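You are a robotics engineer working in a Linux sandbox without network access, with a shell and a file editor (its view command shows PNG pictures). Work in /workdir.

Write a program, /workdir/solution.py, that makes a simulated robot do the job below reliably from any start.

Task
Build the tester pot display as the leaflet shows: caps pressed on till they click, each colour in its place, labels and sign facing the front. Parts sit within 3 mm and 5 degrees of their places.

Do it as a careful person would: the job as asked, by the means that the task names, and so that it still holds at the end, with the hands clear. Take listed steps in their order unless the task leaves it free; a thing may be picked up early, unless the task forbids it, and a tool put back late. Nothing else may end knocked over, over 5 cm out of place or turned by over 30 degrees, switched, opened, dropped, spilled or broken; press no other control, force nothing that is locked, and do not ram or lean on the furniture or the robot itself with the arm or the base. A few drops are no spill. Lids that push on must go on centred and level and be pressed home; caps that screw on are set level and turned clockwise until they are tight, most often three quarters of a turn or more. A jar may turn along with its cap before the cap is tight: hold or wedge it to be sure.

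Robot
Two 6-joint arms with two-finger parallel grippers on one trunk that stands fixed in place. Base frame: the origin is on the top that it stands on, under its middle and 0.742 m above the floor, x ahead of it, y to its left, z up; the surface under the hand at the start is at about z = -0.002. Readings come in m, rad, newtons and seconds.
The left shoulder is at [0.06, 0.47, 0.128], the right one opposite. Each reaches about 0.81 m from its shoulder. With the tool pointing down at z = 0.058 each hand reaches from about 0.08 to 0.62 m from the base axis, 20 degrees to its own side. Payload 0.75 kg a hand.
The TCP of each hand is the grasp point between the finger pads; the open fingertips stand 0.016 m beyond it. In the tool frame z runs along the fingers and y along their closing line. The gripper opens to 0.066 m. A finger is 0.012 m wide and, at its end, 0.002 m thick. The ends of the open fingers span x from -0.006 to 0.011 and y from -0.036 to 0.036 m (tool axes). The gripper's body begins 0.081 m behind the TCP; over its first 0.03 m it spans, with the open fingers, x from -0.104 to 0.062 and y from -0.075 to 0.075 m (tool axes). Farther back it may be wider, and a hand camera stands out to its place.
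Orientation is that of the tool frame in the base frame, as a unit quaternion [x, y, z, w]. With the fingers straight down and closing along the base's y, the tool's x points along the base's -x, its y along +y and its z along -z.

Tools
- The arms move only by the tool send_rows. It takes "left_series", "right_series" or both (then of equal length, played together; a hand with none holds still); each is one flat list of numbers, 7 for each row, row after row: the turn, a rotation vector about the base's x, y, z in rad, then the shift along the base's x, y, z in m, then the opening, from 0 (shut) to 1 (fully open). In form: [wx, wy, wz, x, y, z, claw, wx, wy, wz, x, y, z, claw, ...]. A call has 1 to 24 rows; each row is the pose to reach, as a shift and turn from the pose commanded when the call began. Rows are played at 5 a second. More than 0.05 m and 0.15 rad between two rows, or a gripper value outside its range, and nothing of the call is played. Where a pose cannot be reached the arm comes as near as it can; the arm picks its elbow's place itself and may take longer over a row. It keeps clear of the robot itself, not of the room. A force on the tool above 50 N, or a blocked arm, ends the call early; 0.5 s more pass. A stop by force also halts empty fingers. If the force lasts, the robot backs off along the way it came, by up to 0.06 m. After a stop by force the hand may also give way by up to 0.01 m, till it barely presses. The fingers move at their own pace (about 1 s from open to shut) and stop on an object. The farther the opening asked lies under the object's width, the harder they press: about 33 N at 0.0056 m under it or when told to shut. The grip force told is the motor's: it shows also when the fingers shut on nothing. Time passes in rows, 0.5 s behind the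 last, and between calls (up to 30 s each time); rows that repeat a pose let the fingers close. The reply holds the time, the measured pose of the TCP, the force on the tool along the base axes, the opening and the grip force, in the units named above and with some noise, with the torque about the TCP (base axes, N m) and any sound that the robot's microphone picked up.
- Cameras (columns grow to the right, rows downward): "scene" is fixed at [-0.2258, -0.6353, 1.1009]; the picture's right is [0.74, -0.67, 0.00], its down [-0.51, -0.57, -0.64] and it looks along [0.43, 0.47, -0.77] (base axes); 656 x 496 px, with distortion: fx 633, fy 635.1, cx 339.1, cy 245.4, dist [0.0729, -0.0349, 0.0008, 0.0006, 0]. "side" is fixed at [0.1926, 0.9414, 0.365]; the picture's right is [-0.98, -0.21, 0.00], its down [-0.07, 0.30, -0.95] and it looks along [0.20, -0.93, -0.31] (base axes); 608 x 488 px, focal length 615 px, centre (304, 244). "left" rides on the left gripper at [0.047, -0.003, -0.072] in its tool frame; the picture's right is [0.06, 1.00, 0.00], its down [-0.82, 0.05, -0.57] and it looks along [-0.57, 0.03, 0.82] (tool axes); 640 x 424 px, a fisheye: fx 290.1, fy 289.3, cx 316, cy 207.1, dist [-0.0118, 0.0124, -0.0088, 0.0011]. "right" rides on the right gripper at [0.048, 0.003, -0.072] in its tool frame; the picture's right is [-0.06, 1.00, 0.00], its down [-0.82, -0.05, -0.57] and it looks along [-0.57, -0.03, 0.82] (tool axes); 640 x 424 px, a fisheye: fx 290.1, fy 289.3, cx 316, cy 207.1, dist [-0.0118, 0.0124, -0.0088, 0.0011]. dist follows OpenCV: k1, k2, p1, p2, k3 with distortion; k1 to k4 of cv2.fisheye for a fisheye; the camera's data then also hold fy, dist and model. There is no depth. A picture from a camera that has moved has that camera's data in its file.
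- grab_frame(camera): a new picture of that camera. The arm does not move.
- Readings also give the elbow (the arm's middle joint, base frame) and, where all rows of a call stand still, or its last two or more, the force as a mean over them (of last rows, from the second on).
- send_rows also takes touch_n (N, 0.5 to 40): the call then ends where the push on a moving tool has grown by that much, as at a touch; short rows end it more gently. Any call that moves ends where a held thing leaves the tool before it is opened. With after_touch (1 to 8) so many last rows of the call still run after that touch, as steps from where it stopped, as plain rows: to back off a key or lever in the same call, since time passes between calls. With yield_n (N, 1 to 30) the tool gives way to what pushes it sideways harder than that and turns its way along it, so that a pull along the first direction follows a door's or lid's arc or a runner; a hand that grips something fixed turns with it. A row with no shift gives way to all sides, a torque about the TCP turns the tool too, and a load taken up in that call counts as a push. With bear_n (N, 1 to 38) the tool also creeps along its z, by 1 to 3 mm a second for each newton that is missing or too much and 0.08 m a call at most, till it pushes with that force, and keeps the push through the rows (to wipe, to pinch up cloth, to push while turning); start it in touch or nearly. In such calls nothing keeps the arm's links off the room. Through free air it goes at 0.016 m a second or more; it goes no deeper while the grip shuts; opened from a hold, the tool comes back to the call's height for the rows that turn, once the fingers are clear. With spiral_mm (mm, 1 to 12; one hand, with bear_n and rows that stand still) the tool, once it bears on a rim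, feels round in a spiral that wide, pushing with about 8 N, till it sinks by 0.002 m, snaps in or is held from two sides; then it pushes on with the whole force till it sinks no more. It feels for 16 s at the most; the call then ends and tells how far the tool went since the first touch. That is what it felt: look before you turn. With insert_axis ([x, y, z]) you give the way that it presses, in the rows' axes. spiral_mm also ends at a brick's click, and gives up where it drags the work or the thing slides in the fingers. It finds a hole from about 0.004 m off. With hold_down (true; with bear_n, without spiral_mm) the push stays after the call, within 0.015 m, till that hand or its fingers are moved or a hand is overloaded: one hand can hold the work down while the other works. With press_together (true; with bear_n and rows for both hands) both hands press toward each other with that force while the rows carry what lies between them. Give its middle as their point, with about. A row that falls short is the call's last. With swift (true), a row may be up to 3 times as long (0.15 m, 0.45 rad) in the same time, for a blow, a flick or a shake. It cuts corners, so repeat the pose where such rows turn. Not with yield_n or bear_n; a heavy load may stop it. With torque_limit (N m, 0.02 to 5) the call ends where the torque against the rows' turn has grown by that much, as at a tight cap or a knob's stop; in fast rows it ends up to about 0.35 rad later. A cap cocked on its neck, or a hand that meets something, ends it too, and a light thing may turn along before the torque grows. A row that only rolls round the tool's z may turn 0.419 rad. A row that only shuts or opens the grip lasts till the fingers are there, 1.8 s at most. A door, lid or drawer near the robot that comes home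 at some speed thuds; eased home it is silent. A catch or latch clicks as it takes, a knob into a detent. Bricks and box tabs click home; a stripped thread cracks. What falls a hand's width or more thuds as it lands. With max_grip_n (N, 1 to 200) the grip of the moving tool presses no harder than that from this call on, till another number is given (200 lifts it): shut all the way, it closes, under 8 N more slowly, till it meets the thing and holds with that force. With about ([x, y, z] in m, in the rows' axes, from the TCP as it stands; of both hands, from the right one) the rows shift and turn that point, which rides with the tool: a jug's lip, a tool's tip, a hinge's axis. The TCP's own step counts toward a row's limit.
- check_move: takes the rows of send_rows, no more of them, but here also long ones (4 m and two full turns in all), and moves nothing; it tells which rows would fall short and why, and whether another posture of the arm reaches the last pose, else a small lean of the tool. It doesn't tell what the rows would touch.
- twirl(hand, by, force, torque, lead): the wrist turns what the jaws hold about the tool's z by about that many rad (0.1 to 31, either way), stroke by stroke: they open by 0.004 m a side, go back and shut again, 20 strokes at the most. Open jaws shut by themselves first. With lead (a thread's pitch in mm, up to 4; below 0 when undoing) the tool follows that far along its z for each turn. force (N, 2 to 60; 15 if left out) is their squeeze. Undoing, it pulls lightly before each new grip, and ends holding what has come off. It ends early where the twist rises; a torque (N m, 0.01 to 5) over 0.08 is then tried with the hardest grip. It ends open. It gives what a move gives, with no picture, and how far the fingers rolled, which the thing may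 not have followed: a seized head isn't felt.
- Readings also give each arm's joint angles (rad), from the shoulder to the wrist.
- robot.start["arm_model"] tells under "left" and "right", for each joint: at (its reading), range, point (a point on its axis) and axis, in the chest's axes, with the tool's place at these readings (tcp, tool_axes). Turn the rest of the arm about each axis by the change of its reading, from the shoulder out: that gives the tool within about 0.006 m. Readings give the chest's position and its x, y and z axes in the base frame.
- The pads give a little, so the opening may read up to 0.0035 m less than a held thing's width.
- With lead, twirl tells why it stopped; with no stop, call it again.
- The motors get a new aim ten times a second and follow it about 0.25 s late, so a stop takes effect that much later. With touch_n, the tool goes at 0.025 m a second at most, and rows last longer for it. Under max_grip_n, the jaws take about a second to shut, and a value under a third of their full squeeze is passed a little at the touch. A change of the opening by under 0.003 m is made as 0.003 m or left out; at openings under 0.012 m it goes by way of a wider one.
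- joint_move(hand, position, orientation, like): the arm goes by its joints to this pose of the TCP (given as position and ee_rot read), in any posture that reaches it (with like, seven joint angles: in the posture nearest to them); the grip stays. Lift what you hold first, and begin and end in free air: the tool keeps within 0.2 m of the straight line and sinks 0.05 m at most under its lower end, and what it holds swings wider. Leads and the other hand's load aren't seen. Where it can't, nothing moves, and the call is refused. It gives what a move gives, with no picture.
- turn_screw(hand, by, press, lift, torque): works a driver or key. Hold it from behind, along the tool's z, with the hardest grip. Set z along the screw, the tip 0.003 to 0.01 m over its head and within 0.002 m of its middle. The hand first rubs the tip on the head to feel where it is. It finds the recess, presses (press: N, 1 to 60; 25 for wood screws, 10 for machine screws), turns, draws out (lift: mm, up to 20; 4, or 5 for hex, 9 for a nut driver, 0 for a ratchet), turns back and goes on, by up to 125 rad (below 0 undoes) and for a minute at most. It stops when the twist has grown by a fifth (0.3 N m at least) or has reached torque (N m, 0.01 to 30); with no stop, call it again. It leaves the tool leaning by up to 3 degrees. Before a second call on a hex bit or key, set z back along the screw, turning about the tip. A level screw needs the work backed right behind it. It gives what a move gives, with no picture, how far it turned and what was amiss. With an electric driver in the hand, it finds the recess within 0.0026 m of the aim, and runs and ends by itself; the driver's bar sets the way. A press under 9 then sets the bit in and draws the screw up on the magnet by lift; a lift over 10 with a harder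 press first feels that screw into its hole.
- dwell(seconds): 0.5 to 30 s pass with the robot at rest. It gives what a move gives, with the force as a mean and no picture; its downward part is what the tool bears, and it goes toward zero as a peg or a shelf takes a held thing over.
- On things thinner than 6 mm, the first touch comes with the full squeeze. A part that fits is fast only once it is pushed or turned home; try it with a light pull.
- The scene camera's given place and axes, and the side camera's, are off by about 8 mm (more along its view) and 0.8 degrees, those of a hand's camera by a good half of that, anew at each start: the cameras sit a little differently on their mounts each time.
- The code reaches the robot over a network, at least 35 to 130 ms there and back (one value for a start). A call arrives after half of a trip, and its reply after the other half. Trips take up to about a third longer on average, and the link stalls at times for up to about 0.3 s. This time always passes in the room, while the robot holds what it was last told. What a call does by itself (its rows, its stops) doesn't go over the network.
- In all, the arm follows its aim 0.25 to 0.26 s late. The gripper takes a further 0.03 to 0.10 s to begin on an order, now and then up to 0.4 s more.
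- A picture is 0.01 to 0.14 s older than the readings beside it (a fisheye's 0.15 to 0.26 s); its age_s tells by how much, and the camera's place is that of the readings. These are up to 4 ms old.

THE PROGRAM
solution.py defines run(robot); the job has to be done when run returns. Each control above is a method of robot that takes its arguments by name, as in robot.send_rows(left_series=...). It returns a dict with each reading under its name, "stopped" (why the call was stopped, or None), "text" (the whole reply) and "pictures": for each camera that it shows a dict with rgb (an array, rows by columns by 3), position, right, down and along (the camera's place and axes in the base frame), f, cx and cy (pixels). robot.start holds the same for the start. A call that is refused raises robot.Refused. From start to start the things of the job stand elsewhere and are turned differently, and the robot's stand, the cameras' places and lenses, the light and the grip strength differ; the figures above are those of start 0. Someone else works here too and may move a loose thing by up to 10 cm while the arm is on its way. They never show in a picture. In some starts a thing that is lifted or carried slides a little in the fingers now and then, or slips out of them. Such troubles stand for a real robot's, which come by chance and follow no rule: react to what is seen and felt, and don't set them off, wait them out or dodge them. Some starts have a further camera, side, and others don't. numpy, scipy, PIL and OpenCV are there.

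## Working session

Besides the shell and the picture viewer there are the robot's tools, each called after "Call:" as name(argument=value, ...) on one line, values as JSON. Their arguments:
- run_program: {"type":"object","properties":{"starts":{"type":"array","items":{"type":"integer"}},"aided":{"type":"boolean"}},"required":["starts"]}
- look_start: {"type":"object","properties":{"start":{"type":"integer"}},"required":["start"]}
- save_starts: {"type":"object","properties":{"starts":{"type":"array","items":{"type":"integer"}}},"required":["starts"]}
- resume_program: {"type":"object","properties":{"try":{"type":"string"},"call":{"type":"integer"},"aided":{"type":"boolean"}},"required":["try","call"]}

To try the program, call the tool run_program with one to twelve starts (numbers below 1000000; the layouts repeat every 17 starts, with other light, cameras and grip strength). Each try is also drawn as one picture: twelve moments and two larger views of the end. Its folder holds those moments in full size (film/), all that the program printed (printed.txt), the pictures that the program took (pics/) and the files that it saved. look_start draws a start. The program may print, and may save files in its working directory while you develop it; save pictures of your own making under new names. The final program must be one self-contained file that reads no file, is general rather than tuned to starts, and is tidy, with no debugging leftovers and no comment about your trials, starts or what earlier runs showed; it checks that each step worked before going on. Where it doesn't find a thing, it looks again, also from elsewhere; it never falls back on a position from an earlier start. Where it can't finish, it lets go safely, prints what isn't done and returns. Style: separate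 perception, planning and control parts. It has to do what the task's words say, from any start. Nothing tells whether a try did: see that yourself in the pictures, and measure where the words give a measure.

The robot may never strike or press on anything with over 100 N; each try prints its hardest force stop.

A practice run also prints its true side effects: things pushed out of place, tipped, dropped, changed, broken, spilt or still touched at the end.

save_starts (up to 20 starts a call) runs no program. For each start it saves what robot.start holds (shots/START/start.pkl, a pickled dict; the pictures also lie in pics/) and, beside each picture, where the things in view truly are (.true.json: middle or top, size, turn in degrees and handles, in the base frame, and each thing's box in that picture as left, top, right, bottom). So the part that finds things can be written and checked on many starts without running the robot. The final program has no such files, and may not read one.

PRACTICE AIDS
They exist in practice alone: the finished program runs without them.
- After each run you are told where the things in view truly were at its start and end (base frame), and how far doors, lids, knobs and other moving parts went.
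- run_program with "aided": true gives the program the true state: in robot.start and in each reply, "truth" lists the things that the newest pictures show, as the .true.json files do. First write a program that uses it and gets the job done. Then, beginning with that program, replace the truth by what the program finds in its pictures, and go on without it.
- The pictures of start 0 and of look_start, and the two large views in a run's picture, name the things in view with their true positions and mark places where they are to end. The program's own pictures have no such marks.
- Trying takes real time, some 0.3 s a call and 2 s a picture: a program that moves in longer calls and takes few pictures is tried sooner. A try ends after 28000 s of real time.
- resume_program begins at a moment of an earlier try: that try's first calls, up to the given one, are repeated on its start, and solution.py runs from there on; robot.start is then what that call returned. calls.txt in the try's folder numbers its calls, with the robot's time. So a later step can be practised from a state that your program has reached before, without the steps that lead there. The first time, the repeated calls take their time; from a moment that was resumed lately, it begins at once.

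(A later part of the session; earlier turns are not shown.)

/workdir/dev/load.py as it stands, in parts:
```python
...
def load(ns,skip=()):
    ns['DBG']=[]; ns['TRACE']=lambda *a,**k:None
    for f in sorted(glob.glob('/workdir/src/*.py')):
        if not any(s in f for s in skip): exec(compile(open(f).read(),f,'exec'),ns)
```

```bash
cd /workdir && cat src/27_kinds.py src/40_search.py src/48_leaflet.py
```

```text
@dataclass(eq=False)
class Kind:
    """A kind of thing. Its colours, as shares of white, show at its probe points from any side.

    `period` is the turn about z after which it looks the same (0 if it is round), and `rests` are
    its poses when it rests on a level top, the upright one first.
    """
    name: str
    shape: Shape
    colours: list
    probes: np.ndarray
    period: float
    rests: list = field(default_factory=lambda: [np.eye(4)])
    stands_out: bool = True
    sure: float = 0.55

    def __post_init__(self):
        self.probes = np.array(self.probes, float).reshape(-1, 3)
        self.skin = self.shape.skin(8 * MM)
        self.height = self.shape.edges[:, 0, 2].max()
        self.middle = self.height / 2 * UP
        self.reach = np.linalg.norm(self.skin - self.middle, axis=1).max()


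def lattice(xs, ys, zs):
    return np.array(list(itertools.product(xs, ys, zs))) * MM


def on_side(half_width):
    return [shift(z=half_width) @ turn(0, sign * np.pi / 2) for sign in (1, -1)]


def upside_down(height):
    return shift(z=height) @ turn(0, np.pi)


WHITE, BLACK, WOOD, CREAM = (1.0, 1.0, 1.0), (0.2, 0.2, 0.2), (0.68, 0.53, 0.35), (0.7, 0.6, 0.42)
PAINTS = {"red": (0.89, 0.28, 0.28), "orange": (1.04, 0.6, 0.23), "yellow": (1.01, 0.95, 0.3),
          "green": (0.44, 0.79, 0.35), "teal": (0.3, 0.75, 0.78), "blue": (0.27, 0.39, 0.81),
          "purple": (0.55, 0.37, 0.73), "pink": (1.08, 0.72, 0.92), "grey": (0.5, 0.52, 0.54)}

BASE = Kind("base", base_shape(), [(0.31, 0.45, 0.41)], lattice((-125, -60, 0, 60, 125), (-85, -25, 30, 85), [26]),
            2 * np.pi)
POT = Kind("pot", pot_shape(), list(PAINTS.values()), lattice([0], [0], [47]), 0,
           [np.eye(4), on_side(21 * MM)[0], upside_down(POT_HEIGHT)], sure=0.42)
LABELLED_POT = pot_shape(with_label=True)
POSTS = {name: Kind(name, post_shape(*size), [WOOD], lattice([0], [0], np.linspace(15, size[0] / MM - 4, 3)), 0,
                    [np.eye(4), on_side(POST_RADIUS)[0]], stands_out=False, sure=0.39)
         for name, size in (("short post", SHORT_POST), ("long post", LONG_POST))}
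CAP = Kind("cap", cap_shape(), [BLACK], lattice([0], [0], [9]), 0,
           [np.eye(4), on_side(CAP_RADIUS)[0], upside_down(CAP_HEIGHT)], sure=0.48)
SHELVES = {name: Kind(name, shelf_shape(count, hole), [WHITE],
                      lattice(np.linspace(-hole, hole, 5) / MM * 1.1, (-20, 20), [10]), np.pi,
                      [np.eye(4), upside_down(SHELF_THICKNESS)])
           for name, count, hole in (("long shelf", 3, SHORT_SOCKET[0]), ("short shelf", 2, LONG_SOCKET[0]))}
ARCH = Kind("arch", arch_shape(), [BLACK], np.r_[lattice((-70, -25, 25, 70), [0], [72]), lattice((-73, 73), [0], [30])],
            np.pi, [np.eye(4), on_side(ARCH_WIDTH / 2)[0], upside_down(ARCH_HEIGHT)])
SIGN = Kind("sign", sign_shape(), [(0.17, 0.27, 0.22)], lattice((-60, -20, 20, 60), [0], (39, 64)),
            2 * np.pi, [np.eye(4), *on_side(SIGN_SIZE[1] / 2)], sure=0.37)
RACK = Kind("rack", rack_shape(), [(0.85, 0.72, 0.55)], lattice((-110, -60, 0, 60, 110), (-17, 17), [21]), np.pi,
            sure=0.45)
CUP = Kind("cup", cup_shape(), [(0.65, 0.17, 0.12), (0.8, 0.72, 0.1), (0.15, 0.2, 0.55)], lattice([0], [0], [30]), 0,
           sure=0.35)
LEAFLET = Kind("leaflet", leaflet_shape(), [WHITE], lattice((-195, -100, 0, 100, 195), [0], (15, 150)), 2 * np.pi,
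               [shift(z=4 * MM) @ turn(0, -30 * DEG)])


# ======================================================================================
# Perception: finding things
# ======================================================================================

def likeness(colours, wanted):
    """From 0 to 1: how much each colour is like each wanted one, in hue more than in lightness."""
    colours, wanted = colours + np.float32(0.1), np.array(wanted, np.float32) + np.float32(0.1)
    norms, wanted_norms = np.sqrt(np.einsum("nk,nk->n", colours, colours))[:, None], np.linalg.norm(wanted, axis=1)
    tolerance = 0.055 + 0.25 * np.arccos(np.minimum(wanted.sum(1) / wanted_norms / 3 ** 0.5, 1))
    hue = 1 - colours @ wanted.T / (norms * wanted_norms)
    return np.exp(-hue / tolerance ** 2 - (np.log(norms / wanted_norms) / 0.55) ** 2)


def colour_agreement(points, views, wanted):
    """For each point and wanted colour, how well the pictures agree that it has this colour."""
    points = points.astype(np.float32)
    total, count = np.zeros((len(points), len(wanted))), np.full((len(points), 1), 0.3)
    for view in views:
        offsets = points - view.eye.astype(np.float32)
        near = np.flatnonzero(np.einsum("nk,nk->n", offsets, offsets) < 0.55 ** 2)
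        near = near[sample(view.clear, view.project(points[near])) > 254]
        total[near] += likeness(view.colours(points[near]), wanted)
        count[near] += 1
    return total / count


class Area:
    """A rectangle of the table in which to search."""

    def __init__(self, x, y, half_x, half_y=None):
        self.centre, self.half = np.array([x, y]), np.array([half_x, half_y or half_x])

    def spots(self, step, margin=0.0):
        """A grid over the area, and its shape."""
        counts = np.round((self.half + margin) / step).astype(int)
        return self.centre + np.stack(grid(*((count * step, step) for count in counts)), 1), 2 * counts + 1


WORKSPACE = Area(0.39, 0.0, 0.39, 0.68)


def colour_search(kind, rest, views, area, others):
    """The poses, for one way of resting, at which the colours fit a kind best, and how well they fit."""
    step = np.clip(kind.reach / 5, 2.5 * MM, 4 * MM) if kind.reach < 0.15 else 7 * MM
    count = 2000 if kind.stands_out else 30000
    probes = carry(rest, kind.probes)
    middle = np.r_[probes[:, :2].mean(0), 0]
    probes -= middle
    spots, size = area.spots(step, margin=np.linalg.norm(probes[:, :2], axis=1).max())
    maps = {}
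    for level in np.unique(np.round(probes[:, 2], 3)):
        points = np.c_[spots, np.full(len(spots), level)]
        agreement = colour_agreement(points, views, kind.colours).max(1).astype(np.float32).reshape(size)
        agreement -= 0.6 * kind.stands_out * cv2.blur(agreement, (int(2 * kind.reach / step) + 8,) * 2)
        likely = np.flatnonzero(agreement > 0.08)
        agreement.flat[likely[others.distance(points[likely]) < 2 * MM]] = 0
        maps[level] = agreement
    period = kind.period if abs(rest[2, 2]) > 0.999 or kind is LEAFLET else 2 * np.pi
    yaws = np.linspace(0, period, max(1, int(period * kind.reach / step / 1.5)), endpoint=False)
    inside = (np.abs(spots - area.centre) <= area.half + step / 2).all(1)
    found = []
    for yaw in yaws:
        score = sum(cv2.warpAffine(maps[np.round(z, 3)], np.array([[1, 0, -y / step], [0, 1, -x / step]]), size[::-1])
                    for x, y, z in carry(turn(2, yaw), probes)).ravel() * inside / len(probes)
        best = np.flatnonzero(score > 0.08)
        found.append(np.c_[spots[best], np.full(len(best), yaw), score[best]][np.argsort(-score[best])[:count]])
    found = np.concatenate(found)
    x, y, yaw, scores = found[np.argsort(-found[:, 3])[:count]].T
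    return shift(x, y) @ turn(2, yaw) @ shift(*-middle) @ rest, scores


def views_of(kind, pose, views, most=8):
    """The nearest of the views that show a fair part of a thing."""
    points = carry(pose, kind.skin[::len(kind.skin) // 12 + 1])
    good = [view for view in views if (sample(view.clear, view.project(points)) > 254).mean() > 0.25]
    return sorted(good, key=lambda view: np.linalg.norm(view.eye - points.mean(0)))[:most]


def overlaps(kind, pose, others):
    return (others.distance(carry(pose, (kind.skin + 0.1 * kind.middle) / 1.1)) < -MM).mean() > 0.2


def level_frame(kind, pose):
    return shift(*carry(pose, kind.middle))


def search(kind, rests, views, area, others):
    """Poses at which a kind may be, and how well colours and edges speak for each."""
    poses, scores = [], []
    for rest in rests:
        placed, hues = colour_search(kind, rest, views, area, others)
        round_thing = kind.period == 0 and abs(rest[2, 2]) > 0.999
        poses.append(placed)
        scores.append(edge_scores(kind.shape, placed, views, 2.5, round_thing, samples=30) * np.sqrt(hues))
    return np.concatenate(poses), np.concatenate(scores)


def credit(kind, fit, views, others):
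    """From 0 to 1: how surely a fit shows a thing of this kind."""
    hue = colour_agreement(carry(fit.pose, kind.probes), views, kind.colours).max(1).mean()
    if kind is SIGN:
        swatches = np.c_[SWATCHES, np.tile([-2 * MM, 26 * MM], (len(SWATCHES), 1))]
        hue = np.diag(colour_agreement(carry(fit.pose, swatches), views, list(PAINTS.values()))).mean()
    found = possible = 0
    for view in views:
        points, pieces, _ = kind.shape.outline(carry(invert(fit.pose), view.eye))
        seen = view.shows(carry(fit.pose, points), others)
        agreement, weight = edge_agreement(view, 1.2, *(view.project(carry(fit.pose, ends[seen]))
                                                        for ends in (points, points + 0.3 * pieces)))
        found, possible = found + agreement.sum(), possible + weight.sum()
    DBG.append((fit.support, found / (possible + 8), hue))  #dev
    return np.sqrt(fit.support * max(found, 0) / (possible + 8)) * min(1, 0.4 + 1.2 * hue)


def refit(kind, pose, views, others, leeway):
    """A score from 0 to 1, and the fit of a kind near a pose."""
    close = views_of(kind, pose, views)
    fit = fit_pose(kind.shape, pose, close, leeway, others, frame=level_frame(kind, pose))
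    return credit(kind, fit, close, others), fit


def best_fits(kind, poses, scores, views, others, leeway, tries):
    """Scores and fits of a kind at the likeliest of some poses, the best first."""
    middles, found = carry(poses, kind.middle[None])[:, 0], []
    while len(found) < tries and scores.max(initial=0) > 0.04:
        best = scores.argmax()
        alike = np.abs(wrap(heading(poses) - heading(poses[best]), kind.period or 2 * np.pi)) < 0.5
        scores[(np.linalg.norm(middles - middles[best], axis=1) < 18 * MM) & (alike | (kind.period == 0))] = 0
        if not overlaps(kind, poses[best], others):
            found.append(refit(kind, poses[best], views, others, leeway))
    return sorted(found, key=lambda each: -each[0])


# ======================================================================================
# The leaflet's steps
# ======================================================================================

SOCKET_DEPTH, RECESS_DEPTH, SLOT_DEPTH = 16 * MM, 6 * MM, 12 * MM
SIGN_SLANT = 4 * DEG


@dataclass(eq=False)
class Step:
    """A part's seat on the base, the part that carries it, and how far it goes in."""
    name: str
    kind: Kind
    seat: np.ndarray
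    support: str
    depth: float
    rest: np.ndarray = field(default_factory=lambda: np.eye(4))

    @property
    def feet(self):
        """The points of the part that first meet its seat."""
        half = {SHELVES["long shelf"]: SHORT_SOCKET[0], SIGN: SIGN_SIZE[0] / 2}.get(self.kind, LONG_SOCKET[0])
        return np.zeros((1, 3)) if self.kind.period == 0 else np.array([[-half, 0, 0], [half, 0, 0]])

    def way_in(self, level, side):
        """The part's pose at a height above its seat. The sign goes in corner first, then along to the slot's end."""
        if self.support != "arch":
            return shift(z=level)
        levels, toward_arm = np.array([0, 5.3, 10, 13]) * MM, -1 if side == "left" else 1
        return (shift(toward_arm * np.interp(level, levels, [0, 2, 2, -3.5]) * MM, 0, level)
                @ turn(1, toward_arm * np.interp(level, levels, [0, 1, 1, 1]) * SIGN_SLANT))

    @property
    def play(self):
        """How far to the side to feel for the seat, where the part does not go in."""
        return {SIGN: 0.8 * MM, POT: 3 * MM}.get(self.kind, 1.8 * MM)

    @property
    def pushes(self):
        """How often to push on where the part stalls; the sign has no chamfer that would lead it in."""
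        return 2 if self.kind is SIGN else 3


def leaflet_steps():
    def pots(names, y, z, support):
        return [Step(name, POT, shift(x, y, z - RECESS_DEPTH), support, RECESS_DEPTH)
                for name, x in zip(names, row_of(len(names)))]

    def pair(kind, socket, z, support, depth):
        return [Step(kind.name, kind, shift(side * socket[0], socket[1], z), support, depth) for side in (-1, 1)]

    def single(kind, y, z, support, depth):
        return [Step(kind.name, kind, shift(0, y, z), support, depth)]

    names, foot = list(PAINTS), BASE_SIZE[2] - SOCKET_DEPTH
    low, high = (foot + post[0] + SHELF_THICKNESS for post in (SHORT_POST, LONG_POST))
    short_peg, long_peg = (post[1] - post[0] for post in (SHORT_POST, LONG_POST))
    return (pots(names[:4], FRONT_ROW, BASE_SIZE[2], "base")
            + pair(POSTS["short post"], SHORT_SOCKET, foot, "base", SOCKET_DEPTH)
            + single(SHELVES["long shelf"], SHORT_SOCKET[1], low - SHELF_THICKNESS, "base", short_peg)
            + pair(CAP, SHORT_SOCKET, low, "long shelf", short_peg - SHELF_THICKNESS)
            + pots(names[4:7], SHORT_SOCKET[1], low, "long shelf")
            + pair(POSTS["long post"], LONG_SOCKET, foot, "base", SOCKET_DEPTH)
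            + single(SHELVES["short shelf"], LONG_SOCKET[1], high - SHELF_THICKNESS, "base", long_peg)
            + pots(names[7:], LONG_SOCKET[1], high, "short shelf")
            + single(ARCH, LONG_SOCKET[1], high, "short shelf", long_peg - SHELF_THICKNESS)
            + single(SIGN, LONG_SOCKET[1], high + ARCH_HEIGHT - SLOT_DEPTH, "arch",
                     SLOT_DEPTH + SIGN_SLANT * SIGN_SIZE[0] / 2))
```

```bash
cd /workdir && cat src/25_kit.py; sed -n 1,80p src/20_solids.py
```

```text
# ======================================================================================
# The kit and the hand (each thing's frame lies in the middle of its underside; -y is its front)
# ======================================================================================

BASE_SIZE = (270 * MM, 186 * MM, 26 * MM)
RECESS_RADIUS, SOCKET_RADIUS = 22.1 * MM, 10.35 * MM
PITCH, FRONT_ROW = 64 * MM, -61 * MM
SHORT_SOCKET, LONG_SOCKET = (105 * MM, 3 * MM), (73 * MM, 67 * MM)
POT_RADIUS, POT_HEIGHT = 20.3 * MM, 52 * MM
LABEL_ANGLE, LABEL_HEIGHTS = 65 * DEG, (9 * MM, 36 * MM)
POST_RADIUS, PEG_RADIUS = 10 * MM, 5 * MM
SHORT_POST, LONG_POST = (56 * MM, 77 * MM), (106 * MM, 132 * MM)
CAP_RADIUS, CAP_HEIGHT = 9.45 * MM, 19 * MM
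SHELF_WIDTH, SHELF_THICKNESS = 54 * MM, 10 * MM
ARCH_WIDTH, ARCH_HEIGHT = 18.8 * MM, 80 * MM
SIGN_SIZE, SWATCHES = (152 * MM, 4 * MM, 70 * MM), np.arange(-4, 5) * 15.2 * MM
RACK_HEIGHT, RACK_HOLES = 21 * MM, np.array([-90, -30, 30, 90]) * MM


def row_of(count):
    return (np.arange(count) - (count - 1) / 2) * PITCH


def base_shape():
    shape = Shape(tone=-1, spacing=5 * MM)
    length, width, height = BASE_SIZE
    shape.add_box(length, width, 0, height, foot=False)
    for x in row_of(4):
        shape.circle(RECESS_RADIUS, height, x, FRONT_ROW, sunk=True)
    for (x, y), sign in itertools.product((SHORT_SOCKET, LONG_SOCKET), (-1, 1)):
        shape.circle(SOCKET_RADIUS, height, sign * x, y, sunk=True)
    return shape


def pot_shape(with_label=False):
    shape = Shape(spacing=3 * MM)
    shape.add_drum(POT_RADIUS, 0, 38 * MM, rims=())
    shape.add_drum(21 * MM, 38 * MM, POT_HEIGHT - MM, rims=())
    shape.circle(20.6 * MM, POT_HEIGHT)
    shape.circle(POT_RADIUS - 0.2 * MM, 1.8 * MM, face=-1)
    if with_label:
        for side in (-1, 1):
            out = np.array([side * np.sin(LABEL_ANGLE), -np.cos(LABEL_ANGLE), 0])
            shape.line(*(POT_RADIUS * out + z * UP for z in LABEL_HEIGHTS), out, out)
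    return shape


def post_shape(shoulder, height):
    shape = Shape(spacing=3 * MM)
    shape.add_drum(POST_RADIUS, 0, shoulder, rims=(1,))
    shape.circle(POST_RADIUS - 0.2 * MM, 1.5 * MM, face=-1)
    shape.add_drum(PEG_RADIUS, shoulder, height - 1.5 * MM, rims=())
    shape.circle(3.6 * MM, height)
    shape.solids += drum(3.6 * MM, shoulder, height)
    return shape


def cap_shape():
    shape = Shape(tone=-1, spacing=2 * MM)
    shape.add_drum(CAP_RADIUS, 0, 16 * MM)
    shape.circle(6 * MM, CAP_HEIGHT)
    shape.solids += drum(6 * MM, 0, CAP_HEIGHT)
    return shape


def shelf_shape(recesses, hole):
    shape = Shape(tone=1, spacing=5 * MM)
    shape.add_box(2 * hole + 32 * MM, SHELF_WIDTH, 0, SHELF_THICKNESS)
    for x in row_of(recesses):
        shape.circle(RECESS_RADIUS, SHELF_THICKNESS, x, sunk=True)
    for x in (-hole, hole):
        shape.circle(5.5 * MM, SHELF_THICKNESS, x, sunk=True)
        shape.circle(5.5 * MM, 0, x, face=-1, sunk=True)
    return shape


def arch_shape():
    shape = Shape(tone=-1, spacing=4 * MM)
    shape.add_box(169 * MM, ARCH_WIDTH, 63.3 * MM, ARCH_HEIGHT)
    for side in (-1, 1):
        shape.add_drum(9.1 * MM, 0, 63.3 * MM, side * LONG_SOCKET[0], rims=(-1,))
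        ends = [(x, side * 2.6 * MM, ARCH_HEIGHT) for x in (-77 * MM, 77 * MM)]
        shape.line(*ends, UP, UP, darker=(0, -side, 0))
    return shape


def sign_shape():
    shape, front = Shape(spacing=5 * MM), (0, -1, 0)
    length, thickness, height = SIGN_SIZE
    shape.add_box(length, thickness, 0, height)
    for x, side in itertools.product(SWATCHES, (-1, 1)):
        low, high = ((x + side * 6.8 * MM, -thickness / 2, z) for z in (17.5 * MM, 34.5 * MM))
        shape.line(low, high, front, front)
    for z in (17.5 * MM, 34.5 * MM):
        shape.line((SWATCHES[0], -thickness / 2, z), (SWATCHES[-1], -thickness / 2, z), front, front)
    return shape


def rack_shape():
    shape = Shape(spacing=5 * MM)
    shape.add_box(236 * MM, 50 * MM, 0, RACK_HEIGHT)
    for x in RACK_HOLES:
        shape.circle(11.6 * MM, RACK_HEIGHT, x, sunk=True)
    return shape


def cup_shape():
    shape = Shape(spacing=4 * MM)
    shape.add_drum(25 * MM, 0, 75 * MM)
    shape.circle(21.6 * MM, 75 * MM, sunk=True)
    return shape


def leaflet_shape():
    shape = Shape(tone=1, spacing=10 * MM)
    shape.add_box(420 * MM, 4 * MM, 0, 301 * MM)
    shape.solids += box([-0.21, 0, 0], [0.21, 0.06, 0.28]) + box([-0.21, 0, 0], [0.21, 0.12, 0.17])
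    return shape


DOWNWARD = np.diag([-1.0, 1, -1, 1])
PADS = np.array([3, 0, 8]) * MM
FULL_GAP = 66 * MM
OTHER_SIDE = {"left": "right", "right": "left"}


def hand_pose(x, y, z, yaw, tilt=0.0):
    """The tool's pose with the fingers down, its camera looking toward `yaw` and raised by `tilt`."""
    return shift(x, y, z) @ turn(2, yaw) @ turn(1, -tilt) @ DOWNWARD


def finger_shape(gap):
    """The two straight edges of each finger that the hand's own camera sees against the room."""
    shape = Shape(spacing=1.5 * MM)
    toward_camera = (1, 0, 0)
    for sign in (-1, 1):
        outer = (np.array([[8.86, 2.66, 14], [17.34, 21.22, -28]]) * MM + [0, gap / 2, 0]) * [1, sign, 1]
        inner = (np.array([[-2.17, 0.22, 14], [-20.25, 5.31, -36]]) * MM + [0, gap / 2, 0]) * [1, sign, 1]
        shape.line(*outer, toward_camera, toward_camera, darker=(0, -sign, 0))
        shape.line(*inner, toward_camera, toward_camera, darker=(0, sign, 0))
    return shape


def finger_hulls(gap):
    """Corners of convex pieces that together cover the fingers, in the tool frame."""
    blade = [(8.5, 0, 16.5), (8.5, 2, 16.5), (-1.3, 0, 16.5), (-1.3, 2, 16.5), (20, 5.5, -38), (19.5, 25.5, -38),
             (-34, 8, -70), (-34, 33, -70), (10, 8, -62), (10, 33, -62)]
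    angles = np.linspace(0, 2 * np.pi, 14, endpoint=False)
    knuckle = [(14.5 + 13.5 * np.cos(a), y, -52.5 + 14.5 * np.sin(a)) for a in angles for y in (6.5, 32)]
    carriage = list(itertools.product((-34, 16), (12, 42), (-85, -58)))
    rail = list(itertools.product((-25, 20), (-40, 45), (-95, -78)))
    return [(np.array(piece) * MM + [0, gap / 2, 0]) * [1, sign, 1]
            for piece in (blade, knuckle, carriage, rail) for sign in (-1, 1)]


def arm_solids(linkage, joints, with_hand=True):
    upper, fore, tool = linkage.frames(joints)
    elbow, wrist = fore[:3, 3], carry(tool, [0, 0, -linkage.HAND])
    solids = rod(linkage.shoulder, carry(upper, [0, 0, 0.32]), 35 * MM) + rod(elbow, wrist, 42 * MM)
    if with_hand:
        solids += (box([-0.03, -0.07, -0.085], [0.03, 0.07, 0.018]) + box([-0.04, -0.08, -0.23], [0.065, 0.08, -0.06])
                   + box([-0.11, -0.03, -0.16], [0, 0.03, -0.08])).at(tool)
    return solids


def robot_solids(table):
    """The trunk and the feet of the arms."""
    solids = drum(58 * MM, table, 0.06) + drum(40 * MM, table, 1.0)
    for y in (-0.47, 0.47):
        solids += drum(108 * MM, table, 20 * MM, 0.06, y) + drum(68 * MM, table, 0.16, 0.06, y)
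    return solids


class Solids:
    """A set of boxes and drums, for lines of sight and for clearances."""

    def __init__(self, poses=(), halves=(), drums=()):
        self.poses = np.array(poses, float).reshape(-1, 4, 4)
        self.halves = np.array(halves, float).reshape(-1, 3)
        self.drums = np.array(drums, bool).reshape(-1)

    def __add__(self, other):
        return Solids(np.r_[self.poses, other.poses], np.r_[self.halves, other.halves],
                      np.r_[self.drums, other.drums])

    def at(self, pose):
        return Solids(pose @ self.poses, self.halves, self.drums)

    def grown(self, margin):
        return Solids(self.poses, np.maximum(self.halves + margin, 0.2 * MM), self.drums)

    def __getitem__(self, chosen):
        return Solids(self.poses[chosen], self.halves[chosen], self.drums[chosen])

    def local(self, points):
        return (points[None] - self.poses[:, None, :3, 3]) @ self.poses[:, :3, :3]

    def distances(self, points):
        """Signed distance of each point from each solid."""
        local = np.abs(self.local(points))
        excess = local - self.halves[:, None]
        radial = np.hypot(local[self.drums, :, 0], local[self.drums, :, 1])
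        excess[self.drums, :, 0] = radial - self.halves[self.drums, :1]
        excess[self.drums, :, 1] = -1
        outside = np.maximum(excess, 0)
        deepest = np.maximum(np.maximum(excess[..., 0], excess[..., 1]), excess[..., 2])
        return np.sqrt(np.einsum("mnk,mnk->mn", outside, outside)) + np.minimum(deepest, 0)

    def distance(self, points):
        return self.distances(points).min(0, initial=1.0)

    def clearances(self, clouds, radii, most=30 * MM):
        """How far each cloud of balls keeps from the solids, up to some distance."""
        centres = clouds.mean(1)
        extents = (np.linalg.norm(clouds - centres[:, None], axis=2) + radii).max(1)
        close, result = self.distances(centres) < extents + most, np.full(len(clouds), most)
        for index in np.flatnonzero(close.any(1)):
            rows = close[index]
            distances = self[index].distances(clouds[rows].reshape(-1, 3)).reshape(rows.sum(), -1)
            result[rows] = np.minimum(result[rows], (distances - radii).min(1))
        return result

    def hide(self, eye, points):
        """Which points lie behind a solid, seen from the eye."""
        start = self.local(eye[None])
        ray = self.local(points) - start
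        ray[np.abs(ray) < 1e-9] = 1e-9
        middle, span = -start / ray, self.halves[:, None] / np.abs(ray)
        flat, foot = ray[self.drums, :, :2], start[self.drums, :, :2]
        square = (flat ** 2).sum(-1)
        nearest = -(flat * foot).sum(-1) / square
        chord = nearest ** 2 - ((foot ** 2).sum(-1) - self.halves[self.drums, :1] ** 2) / square
        middle[self.drums, :, :2] = nearest[..., None]
        span[self.drums, :, :2] = np.where(chord > 0, np.sqrt(np.abs(chord)), -1)[..., None]
        enter, leave = (middle - span).max(-1), (middle + span).min(-1)
        return ((enter < leave) & (enter < 1) & (leave > 0)).any(0)


def box(low, high):
    low, high = np.array(low, float), np.array(high, float)
    return Solids(shift(*(low + high) / 2), (high - low) / 2, [False])


def drum(radius, bottom, top, x=0.0, y=0.0):
    return Solids(shift(x, y, (bottom + top) / 2), [radius, radius, (top - bottom) / 2], [True])


def rod(start, end, radius):
    axis = unit(end - start)
    side = unit(np.cross(axis, [0.3, 0.5, 0.8]))
    pose = make_pose(np.c_[side, np.cross(axis, side), axis], (start + end) / 2)
```

```bash
cd /workdir && cat dev/rep.py dev/ed.py; sed -n 1,200p dev/hooks.py; ls runs/033_start4 runs/033_start12 data
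```

```text
"""load look snapshots of a run"""
from pt import *
import json,glob,os
RESUME=None
exec(open('/workdir/dev/hooks.py').read()); TRACE=lambda *a,**k:None
np.set_printoptions(linewidth=200,suppress=True,precision=2,floatmode='maxprec')
_L={}
def allpics(run): return sorted([f for f in glob.glob(f'/workdir/runs/{run}/pics/*.json') if 'true' not in f and ('left' in f or 'right' in f)],key=lambda f:int(os.path.basename(f).split('_')[0]))
def readpic(f):
    P=json.load(open(f)); P['rgb']=cv2.imread(f[:-4]+'png')[...,::-1].copy(); return f.split('_')[-1][:-5],P
def pic(run,n):
    L=looks(run); return readpic(allpics(run)[L.index(n)-len(L)])
def lenses(run):
    if run not in _L: _L[run]={s:Lens(readpic(([f for f in allpics(run) if s in f] or [f'/workdir/start0/pics/000_{s}.json'])[0])[1]) for s in('left','right')}
    return _L[run]
def snap(run,n,tag='look'): return _load(f'/workdir/runs/{run}/snap/{tag}{n:04d}.pkl',None,lenses(run))
def getlook(run,n,job=None):
    j=snap(run,n); side,P=pic(run,n); a=j.arms[side]; o=j.other(a)
    return j,a,a.eye.view(P,a.gap,arm_solids(o.linkage,o.joints))
def looks(run): return sorted(int(f[-8:-4]) for f in glob.glob(f'/workdir/runs/{run}/snap/look*.pkl'))
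def overlay(j,v,things=None,s=2):
    im=None
    for t in things if things is not None else j.scene.things:
        a=[a for a in j.arms.values() if a.held is t]; pose=(v.tool if a[0].side==v.side else a[0].tool)@invert(a[0].hold) if a else t.pose
        im=draw(v,t.shape,pose,j.scene.solids(t),im,s,(255,0,255) if a else (255,0,0))
    return im if im is not None else cv2.resize((255*(v.rgb/255.)**.7).astype(np.uint8),None,fx=s,fy=s)
def steps(run): return sorted(int(f[-8:-4]) for f in glob.glob(f'/workdir/runs/{run}/snap/step*.pkl'))
def survey_views(run):
    L=looks(run); j=snap(run,L[0]) if L else snap(run,steps(run)[0],'step'); F=allpics(run); F=F[:len(F)-len(L)][-36:]; V=[]
    for i,f in enumerate(F):
        side,P=readpic(f); a=j.arms[side]; o=j.other(a)
        V.append(a.eye.view(P,.02 if i in(28,29,34,35) else .066,arm_solids(o.linkage,o.home)))
    return j,V
def truth(run): return pickle.load(open(f'/workdir/runs/{run}/truth.pkl','rb'))
if __name__=='__main__':
    run=sys.argv[1]; bare=sys.argv[2]=='b'; ns=list(map(int,sys.argv[3:])); ims=[]; s=2 if len(ns)<=1 else 1
    for n in ns:
        j,a,v=getlook(run,n); ims.append(overlay(j,v,[] if bare else None,s)[::-1,::-1].copy())
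    show(ims,min(2,len(ims)))
"""tiny edit helper: R(file prefix, old, new)"""
import glob
def F(p): return glob.glob(f'/workdir/src/{p}*')[0]
def R(p,old,new):
    s=open(F(p)).read(); assert s.count(old)==1,(p,s.count(old),old[:60]); open(F(p),'w').write(s.replace(old,new))
def B(p,start,end,new):
    """replace from start up to (not including) end; end None = rest"""
    s=open(F(p)).read(); assert s.count(start)==1,(p,s.count(start),start); i=s.index(start); k=len(s) if end is None else s.index(end,i+1)
    open(F(p),'w').write(s[:i]+new+s[k:])
"""exec'd at the end of the dev build: tracing, snapshots, resume"""
import pickle as _pk, time as _time, io as _io, os as _os
np.set_printoptions(linewidth=220,suppress=True,precision=1,floatmode='fixed')
DBG=[]; UNITS=freedom(1,1,1,1,1,1); _S=dict(n=0,truth=None,clock=0,job=None,looks=[],log=None,T=None)
def _fmt(a):
    if isinstance(a,np.ndarray): return '['+' '.join('%.1f'%x for x in a.ravel())+']'
    if isinstance(a,tuple): return '('+' '.join('%.2f'%x if isinstance(x,(float,np.floating)) else str(x) for x in a)+')'
    return str(a)
def TRACE(*a,thing=None):
    if _S['log'] is None: _S['log']=open('trace.txt','w',buffering=1)
    _S['log'].write('%d %.0fs '%(_S['n'],_S['clock'])+' '.join(map(_fmt,a))+'\n')
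_KINDS={k.name:k for k in [BASE,POT,CAP,ARCH,SIGN,RACK,CUP,LEAFLET,*POSTS.values(),*SHELVES.values()]}
class _P(_pk.Pickler):
    def persistent_id(s,o):
        if isinstance(o,Kind): return ('kind',o.name)
        if isinstance(o,type) and globals().get(o.__name__) is o: return ('class',o.__name__)
        if isinstance(o,_Proxy): return ('robot',0)
        if type(o).__name__=='method': return ('big',0)
        if isinstance(o,Lens): return ('lens',[s for s,a in _S['job'].arms.items() if a.eye.lens is o][0])
        if isinstance(o,np.ndarray) and o.size>100000: return ('big',0)
def _load(f,robot=None,lenses=None):
    class U(_pk.Unpickler):
        def persistent_load(s,p): return _KINDS[p[1]] if p[0]=='kind' else globals()[p[1]] if p[0]=='class' else robot if p[0]=='robot' else lenses[p[1]] if p[0]=='lens' else None
    job=U(open(f,'rb')).load()
    for a in job.arms.values():
        a.eye.masks={}; a.eye.disc=np.uint8(a.eye.lens.rays[...,2]>np.cos(Lens.FIELD))*255
    return job
def SNAPSHOT(job,tag='step'):
    _os.makedirs('snap',exist_ok=True)
    with open('snap/%s%04d.pkl'%(tag,_S['n']),'wb') as f: _P(f).dump(job)
    if tag=='step': TRACE('snapshot cpu %.0f'%_time.process_time())
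def RESTORE(job):
    if RESUME:
        f='/workdir/runs/%s/snap/step%04d.pkl'%RESUME
        job=_load(f if _os.path.exists(f) else f.replace('/step','/look'),job.arms['left'].robot,{s:a.eye.lens for s,a in job.arms.items()}); _S['n']=RESUME[1]
        fresh=leaflet_steps(); job.placed={fresh[job.steps.index(k)]:v for k,v in job.placed.items()}; job.steps=fresh; job.tries=Counter()
    _S['job']=job; return job
class _Proxy:
    def __init__(s,r):
        s._r=r; s.start=dict(r.start); s.Refused=r.Refused
        if RESUME:
            import json
            f='/workdir/runs/%s/lenses.pkl'%RESUME[0]
            P=_pk.load(open(f,'rb')) if _os.path.exists(f) else _pk.load(open('/workdir/shots/%s/start.pkl'%RESUME[0].split('start')[1],'rb'))['pictures']
            s.start['pictures']={h:dict(P[h],rgb=np.zeros((424,640,3),np.uint8)) for h in('left','right')}
        _pk.dump({h:{k:v for k,v in s.start['pictures'][h].items() if k!='rgb'} for h in('left','right')},open('lenses.pkl','wb'))
    def __getattr__(s,k):
        def f(**a):
            _S['n']+=1; r=getattr(s._r,k)(**a); _S['clock']=r.get('clock',_S['clock'])
            extra=[l for l in r['text'].split('\n') if l.strip() and not l.startswith(('left_','right_','chest','clock','left joints allow','right joints allow','stops so far'))]
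            if extra and (k!='grab_frame' or _S.get('verbose')): TRACE('    >',k,' | '.join(extra)[:300])
            if _S.get('verbose'): print(_S['n'],k,sorted(set(r)-_S.setdefault('keys',set()))); _S['keys']|=set(r)
            if k=='grab_frame':
                if r.get('truth'): _S['looks'].append((_S['n'],r['truth']))
                if _S['job'].scene.base is not None: SNAPSHOT(_S['job'],'look')
            else:
                _S['last']=r
            return r
        return f
_run=run
def run(robot):
    try: _run(_Proxy(robot))
    finally:
        _pk.dump((robot.start.get('truth'),_S['looks']),open('truth.pkl','wb')); print('cpu %.0f'%_time.process_time())
data:
cal0.pkl
cal1.pkl
cal10.pkl
cal11.pkl
cal12.pkl
cal13.pkl
cal14.pkl
cal15.pkl
cal16.pkl
cal2.pkl
cal3.pkl
cal4.pkl
cal5.pkl
cal6.pkl
cal7.pkl
cal8.pkl
cal9.pkl
col.pkl
mounts.pkl
scene0.pkl
scene1.pkl
scene10.pkl
scene11.pkl
scene12.pkl
scene13.pkl
scene14.pkl
scene15.pkl
scene16.pkl
scene2.pkl
scene3.pkl
scene4.pkl
scene5.pkl
scene6.pkl
scene7.pkl
scene8.pkl
scene9.pkl
survey0.pkl
survey1.pkl
survey10.pkl
survey11.pkl
survey12.pkl
survey13.pkl
survey14.pkl
survey15.pkl
survey16.pkl
survey2.pkl
survey3.pkl
survey4.pkl
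survey5.pkl
survey6.pkl
survey7.pkl
survey8.pkl
survey9.pkl

runs/033_start12:
calls.txt
film
film.png
lenses.pkl
pics
printed.txt
snap
solution.py
trace.txt
truth.pkl

runs/033_start4:
calls.txt
film
film.png
lenses.pkl
pics
printed.txt
snap
solution.py
trace.txt
truth.pkl
```

```bash
cd /workdir && python - <<'E'
import json,glob
for s in range(17):
    T={}
    for f in glob.glob(f'shots/{s}/pics/*.true.json'):
        d=json.load(open(f))
        for t in (d if isinstance(d,list) else d.get('things',d)):
            T[t['name']+str(t.get('middle'))]=t
    if s==0: print(list(T.values())[0])
    print(s,' | '.join('%s %s'%(t['name'][:14],[round(x*1000) for x in t.get('middle',t.get('top'))]) for t in T.values() if 'post' in t['name'] or 'base' in t['name']))
E
```

```text
{'name': 'display base', 'centre': [0.322, 0.086, 0.011], 'size': [0.27, 0.186, 0.026], 'yaw': -98.0, 'tilt': 0, 'foot_top_z': [-0.002, 0.024], 'box': [23, -110, 409, 165]}Traceback (most recent call last):
  File "<stdin>", line 9, in <module>
  File "<stdin>", line 9, in <genexpr>
TypeError: 'NoneType' object is not iterable
```

```bash
cd /workdir && cat src/30_view.py
```

```text
# ======================================================================================
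# Perception: pictures and edge fits
# ======================================================================================

class Lens:
    """The fisheye of a hand camera."""

    FIELD = 62 * DEG

    def __init__(self, picture):
        self.focal = np.array([picture["f"], picture.get("fy", picture["f"])])
        self.centre = np.array([picture["cx"], picture["cy"]])
        self.distortion = np.array(picture["dist"], float)[:4]
        self.height, self.width = picture["rgb"].shape[:2]
        self.rays = self.ray(np.dstack(np.meshgrid(np.arange(self.width), np.arange(self.height))))
        self.rays = self.rays.astype(np.float32)

    def _stretch(self, angle):
        square, (a, b, c, d) = np.minimum(angle * angle, 2.5), self.distortion.tolist()
        return 1 + square * (a + square * (b + square * (c + square * d)))

    def project(self, points):
        across = np.sqrt(points[..., 0] ** 2 + points[..., 1] ** 2) + 1e-9
        angle = np.arctan2(across, points[..., 2])
        scale = angle * self._stretch(angle) / across
        return points[..., :2] * scale[..., None] * self.focal.astype(points.dtype) + self.centre.astype(points.dtype)

    def ray(self, pixels):
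        flat = (pixels - self.centre) / self.focal
        angle = radius = np.linalg.norm(flat, axis=-1, keepdims=True) + 1e-9
        for _ in range(5):
            angle = radius / self._stretch(angle)
        return np.concatenate([flat / radius * np.sin(angle), np.cos(angle)], -1)

    def covered(self, corners, margin):
        """Pixels behind the convex hull of some points of the camera's frame."""
        corners = unit(corners)
        front = unit(corners.mean(0))
        right = unit(np.cross([0, 1, 0], front))
        flat = corners @ np.c_[right, np.cross(front, right)] / np.maximum(corners @ front, 0.02)[:, None]
        hull = corners[cv2.convexHull(flat.astype(np.float32), returnPoints=False)[:, 0]]
        walls = unit(np.cross(hull, np.roll(hull, 1, 0)))
        walls *= np.sign(walls @ front)[:, None]
        inside = (self.rays[::2, ::2] @ walls.T.astype(np.float32)).min(-1) > -margin
        return cv2.resize(inside.astype(np.uint8), (self.width, self.height)) > 0


def sample(image, pixels, outside=0):
    """Values of an image at an array of pixel places."""
    flat = np.asarray(pixels, np.float32).reshape(-1, 2)
    count = len(flat)
    rows = np.resize(flat, (count // 1024 + 1, 1024, 2)) if count else np.zeros((1, 1024, 2), np.float32)
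    values = cv2.remap(image, rows, None, cv2.INTER_LINEAR, borderValue=outside)
    return values.reshape((-1,) + image.shape[2:])[:count].reshape(np.shape(pixels)[:-1] + image.shape[2:])


@dataclass(eq=False)
class View:
    """One picture of a hand camera, with the arm's state at that moment."""
    side: str
    lens: Lens
    rgb: np.ndarray
    read_joints: np.ndarray
    gap: float
    pose: np.ndarray = None
    tool: np.ndarray = None
    clear: np.ndarray = None
    white: np.ndarray = None
    screens: Solids = field(default_factory=Solids)
    edge_fields: dict = field(default_factory=dict)

    @property
    def eye(self):
        return self.pose[:3, 3]

    def project(self, points):
        pose = self.pose.astype(points.dtype)
        return self.lens.project((points - pose[:3, 3]) @ pose[:3, :3])

    def colours(self, points):
        """The colours seen at some points, as shares of white."""
        return sample(self.rgb, self.project(points)) / self.white

    def shows(self, points, others=None):
        """Which points are in the picture, with nothing in front of them."""
        seen = sample(self.clear, self.project(points)) > 254
        screens = self.screens if others is None else self.screens + others
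        seen[seen] = ~screens.hide(self.eye, points[seen])
        return seen


class EdgeEvidence:
    """Where a picture has edges close to those of a shape at a given pose."""

    CHOICES = 3

    def __init__(self, shape, pose, view, others, reach):
        points, pieces, darker = shape.outline(carry(invert(pose), view.eye))
        seen = view.shows(carry(pose, points), others)
        points, pieces, darker = points[seen], pieces[seen], darker[seen]
        moved = view.project(carry(pose, points + 1e-4 * np.r_[np.zeros((1, 3)), np.eye(3)][:, None]))
        self.pixels, slopes = moved[0], (moved[1:] - moved[0]) / 1e-4
        along = np.einsum("nk,kni->ni", pieces, slopes)
        self.normals = unit(along)[:, ::-1] * [1, -1]
        pull = np.einsum("kni,ni->nk", slopes, self.normals)
        self.jacobian = np.c_[pull, np.cross(points, pull)]
        self.weights = np.minimum(np.linalg.norm(along, axis=1) / 4, 1)
        self.offsets, self.strengths = self._search(view, np.sign((pull * darker).sum(1)), reach)

    def _search(self, view, darker, reach):
        steps = np.arange(-reach - 2, reach + 2.1, 0.5)
        lines = self.pixels[:, None] + steps[:, None] * self.normals[:, None]
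        beside = 1.2 * (self.normals[:, ::-1] * [1, -1])[:, None]
        profile = sum(sample(view.rgb, lines + k * beside).astype(np.float32) for k in (-1, 0, 1)) / 3
        profile = (profile[:, :-2] + profile[:, 1:-1] + profile[:, 2:]) / 3
        change = profile[:, 4:] - profile[:, :-4]
        grey = change.mean(-1)
        size = np.sqrt(grey ** 2 + 1.5 * ((change - grey[..., None]) ** 2).sum(-1))
        size = np.where(darker[:, None] * grey > 0, 0.15 * size, size)
        usable = sample(view.clear, lines[:, 4:-4]) > 254
        before, peak, after = size[:, :-2], size[:, 1:-1], size[:, 2:]
        floor = 2.5 + 0.035 * profile[:, 3:-3].mean(-1)
        strength = np.where((peak >= before) & (peak > after) & usable, peak ** 2 / (peak ** 2 + floor ** 2), 0)
        strength *= np.sqrt(peak / (peak.max(1, keepdims=True, initial=0) + 1e-6))
        place = steps[4:-4] + 0.25 * (before - after) / np.minimum(before - 2 * peak + after, -1e-6)
        best = np.argsort(-strength, 1)[:, :self.CHOICES]
        strength = np.take_along_axis(strength, best, 1)
        return np.where(strength > 0, np.take_along_axis(place, best, 1), 0), strength

    def match(self, twist, spread):
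        """For each sample, how far the likeliest edge lies from it and how much that counts."""
        misses = self.offsets - (self.jacobian @ twist)[:, None]
        trust = self.strengths / (1 + (misses / spread) ** 2) ** 2
        rows, best = np.arange(len(misses)), trust.argmax(1)
        return misses[rows, best], trust[rows, best] * self.weights

    def equations(self, twist, spread, wobble):
        """Normal equations of the pose, loosened by how much the camera's own pose may wobble."""
        misses, trust = self.match(twist, spread)
        weighted = self.jacobian.T * trust / max(0.5 * spread, 0.7) ** 2
        matrix = weighted @ self.jacobian
        loosen = np.linalg.inv(np.eye(6) + matrix * wobble ** 2)
        return loosen @ matrix, loosen @ (weighted @ misses)


@dataclass
class Fit:
    pose: np.ndarray
    information: np.ndarray
    support: float
    amount: float

    @property
    def refuted(self):
        """Whether edges that should show clearly are not there."""
        return self.support < 0.4 * (self.amount - 8) / (self.amount + 3)

    def spread(self, point=(0, 0, 0)):
        """Uncertainty of a point of the thing, along the thing's axes."""
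        lever = np.c_[np.eye(3), np.cross(np.eye(3), point).T]
        return np.sqrt(np.diag(lever @ np.linalg.inv(self.information + np.eye(6)) @ lever.T))


def freedom(x, y, z, about_x, about_y, about_z):
    """How far a pose may be off, in millimetres and degrees."""
    return np.array([x * MM, y * MM, z * MM, about_x * DEG, about_y * DEG, about_z * DEG])


def fit_pose(shape, pose, views, leeway, others=None, reaches=(8, 4, 2), expected=None, frame=None,
             wobble=freedom(0.25, 0.25, 0.25, 0.1, 0.1, 0.1)):
    """Move a shape onto the edges in some pictures.

    `leeway` tells how far it may be from the expected pose, along the axes of `frame`
    (by default its own). The fit's support is the share of its visible edges that were found.
    """
    expected = pose if expected is None else expected
    frame = expected if frame is None else frame
    for reach in reaches:
        evidence = [EdgeEvidence(shape, pose, view, others, reach) for view in views]
        evidence = [each for each in evidence if len(each.weights) > 3]
        local = invert(frame) @ pose
        adjoint = np.kron(np.eye(2), local[:3, :3])
        adjoint[:3, 3:] = np.cross(local[:3, 3], local[:3, :3].T).T
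        prior = adjoint / leeway[:, None]
        strayed = to_twist(invert(frame) @ pose @ invert(expected) @ frame) / leeway
        twist, information = np.zeros(6), np.zeros((6, 6))
        for spread in np.geomspace(reach, max(0.4 * reach, 1.2), 5):
            terms = [each.equations(twist, spread, wobble) for each in evidence]
            information = sum((matrix for matrix, _ in terms), np.zeros((6, 6)))
            pull = sum(vector for _, vector in terms) - prior.T @ (strayed + prior @ twist)
            twist = twist + np.linalg.solve(information + prior.T @ prior, pull)
        pose = pose @ from_twist(twist)
    amount = sum(each.weights.sum() for each in evidence)
    found = sum(each.match(twist, 2.0)[1].sum() for each in evidence)
    return Fit(pose, (information + information.T) / 2, found / (amount + 3), amount)


def edge_field(view, blur):
    """Edge directions as doubled angles, weighted by how clear each edge is, and blurred."""
    if blur not in view.edge_fields:
        red, green, blue = cv2.split(cv2.GaussianBlur(view.rgb.astype(np.float32), (0, 0), 0.9))
        grey = (red + green + blue) / 3
        xx = yy = xy = 0
        for channel in (grey, 1.2 * (red - grey), 1.2 * (green - grey), 1.2 * (blue - grey)):
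            dx, dy = (cv2.Sobel(channel, cv2.CV_32F, a, b, scale=0.25) for a, b in ((1, 0), (0, 1)))
            xx, yy, xy = xx + dx * dx, yy + dy * dy, xy + dx * dy
        energy = xx + yy
        ridge = energy / (cv2.dilate(energy, np.ones((5, 5))) + 1e-6)
        scale = ridge * (view.clear > 0) / (energy + (2.5 + 0.035 * grey) ** 2)
        blurred = cv2.GaussianBlur(cv2.merge([(xx - yy) * scale, 2 * xy * scale]), (0, 0), blur)
        view.edge_fields[blur] = np.uint8(np.clip(blurred * max(1.3, 0.8 * blur) * 100 + 128.5, 0, 255))
    return view.edge_fields[blur]


def edge_agreement(view, blur, start, end):
    """How well the picture's edges run along short pieces between pixels, and how much each piece counts."""
    dx, dy = np.moveaxis(end - start, -1, 0)
    square = dx * dx + dy * dy + 1e-9
    value = (sample(edge_field(view, blur), start) - np.float32(128)) / 100
    weight = np.minimum(np.sqrt(square), 1.5) * (sample(view.clear, start) > 254)
    return weight * (value[..., 0] * (dy * dy - dx * dx) - 2 * value[..., 1] * dx * dy) / square, weight


def edge_scores(shape, poses, views, blur, round_thing=False, samples=40):
    """How well the edges of a shape agree with the pictures, for many poses at once."""
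    found, possible = np.zeros(len(poses)), np.zeros(len(poses))
    middle = shape.edges[:, 0].mean(0)
    centres, sight = carry(poses, middle[None])[:, 0], 0.5 + np.ptp(shape.edges[:, 0])
    for view in views:
        pixels = view.project(centres)
        index = np.flatnonzero((np.abs(pixels - view.lens.centre) < view.lens.centre + 30).all(1)
                               & (np.linalg.norm(centres - view.eye, axis=1) < sight))
        if not len(index):
            continue
        placed = poses[index]
        eyes = np.einsum("nij,ni->nj", placed[:, :3, :3], view.eye - centres[index])
        if round_thing:
            placed = placed @ turn(2, np.arctan2(eyes[:, 1], eyes[:, 0]))
            eyes = np.c_[np.hypot(eyes[:, 0], eyes[:, 1]), 0 * index, eyes[:, 2]]
        groups = np.round(unit(eyes) * 3.5) @ [1, 16, 256]
        placed = (invert(view.pose) @ placed).astype(np.float32)
        for group in np.unique(groups):
            members = np.flatnonzero(groups == group)
            points, pieces, _ = shape.outline(middle + np.median(eyes[members], 0))
            pick = np.unique(np.linspace(0, len(points) - 1, samples).astype(int))[:len(points)]
            ends = np.r_[points[pick], points[pick] + 0.3 * pieces[pick]].astype(np.float32)
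            for chunk in np.array_split(members, len(members) // 3000 + 1):
                pixels = view.lens.project(carry(placed[chunk], ends))
                agreement, weight = edge_agreement(view, blur, *np.split(pixels, 2, axis=1))
                found[index[chunk]] += agreement.sum(1)
                possible[index[chunk]] += weight.sum(1)
    return found / (possible + 0.4 * samples)


def combinations(*values):
    """All combinations out of some lists of values, as one row for each list."""
    return np.array([axis.ravel() for axis in np.meshgrid(*values, indexing="ij")], float)


def grid(*spans):
    """All combinations of values from -limit to limit, for (limit, step) pairs."""
    return combinations(*(np.arange(-round(limit / step), round(limit / step) + 1) * step for limit, step in spans))
```

```bash
cd /workdir && cat > dev/lay.py <<'E'
import json,glob,sys
def truths(s):
    T={}
    for f in glob.glob(f'/workdir/shots/{s}/pics/*.true.json'):
        d=json.load(open(f))
        for t in (d if isinstance(d,list) else d.get('things',d)):
            T[t['name']+str(t.get('centre'))]=t
    return list(T.values())
if __name__=='__main__':
  for s in range(17):
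    T=truths(s)
    print(s,' | '.join('%s %s%s'%(t['name'][:7],[round(x*1000) for x in t['centre']], (' y%d'%t['yaw'] if 'base' in t['name'] else ' T%d'%t['tilt'] if t.get('tilt') else '')) for t in T if 'post' in t['name'] or 'base' in t['name']), '||',[ (t['name'],t['tilt']) for t in T if t.get('tilt') and 'post' not in t['name']])
E
python dev/lay.py
```

```text
0 display [322, 86, 11] y-98 | short p [143, -366, 36] | short p [473, -57, 36] | long po [355, -324, 69] | long po [411, -346, 69] || []
1 display [247, 14, 11] y95 | short p [340, -421, 36] | short p [486, -404, 36] | long po [364, -358, 69] | long po [424, -357, 69] || []
2 display [372, -75, 9] y-12 | short p [185, -197, 35] | short p [494, -577, 35] | long po [326, -478, 67] | long po [386, -478, 67] || []
3 display [314, -48, 4] y-177 | short p [346, -474, 30] | short p [498, -223, 30] | long po [402, -400, 62] | long po [462, -402, 62] || []
4 display [391, -112, 9] y-75 | short p [568, -555, 35] | short p [119, -307, 35] | long po [507, -522, 67] | long po [566, -518, 67] || []
5 display [331, -3, 4] y3 | short p [200, -255, 29] | short p [356, -144, 29] | long po [338, -432, 62] | long po [397, -436, 62] || []
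6 display [382, 33, 8] y-99 | short p [431, -269, 34] | short p [183, -196, 34] | long po [408, -346, 66] | long po [468, -341, 66] || []
7 display [220, 61, 3] y-158 | short p [91, -157, 29] | short p [87, -277, 29] | long po [371, -325, 61] | long po [430, -315, 61] || []
8 display [327, 40, 13] y3 | short p [149, -264, 39] | short p [466, -501, 39] | long po [359, -380, 71] | long po [419, -381, 71] || []
9 display [251, 27, 9] y170 | short p [443, -484, 34] | short p [634, -348, 34] | long po [361, -410, 67] | long po [421, -414, 67] || []
10 display [299, 73, 4] y172 | short p [382, -268, 29] | short p [200, -374, 29] | long po [412, -351, 62] | long po [472, -356, 62] || []
11 display [405, -100, 4] y-95 | short p [477, -468, 29] | short p [153, -56, 29] | long po [338, -471, 62] | long po [397, -474, 62] || []
12 display [337, -35, 8] y-12 | short p [229, -508, 34] | short p [254, -372, 16] T71 | long po [374, -430, 66] | long po [434, -428, 66] || []
13 display [294, -26, 5] y-19 | short p [138, -356, 30] | short p [401, -524, 30] | long po [361, -425, 63] | long po [421, -427, 63] || []
14 display [354, -161, 7] y-161 | short p [569, -519, 32] | short p [577, -564, 32] | long po [387, -525, 65] | long po [446, -513, 65] || []
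15 display [391, 46, 8] y91 | short p [141, -285, 33] | short p [200, -234, 33] | long po [370, -335, 66] | long po [429, -324, 66] || []
16 display [364, 39, 12] y-174 | short p [401, -419, 37] | short p [611, -248, 37] | long po [368, -340, 70] | long po [428, -339, 70] || []
```

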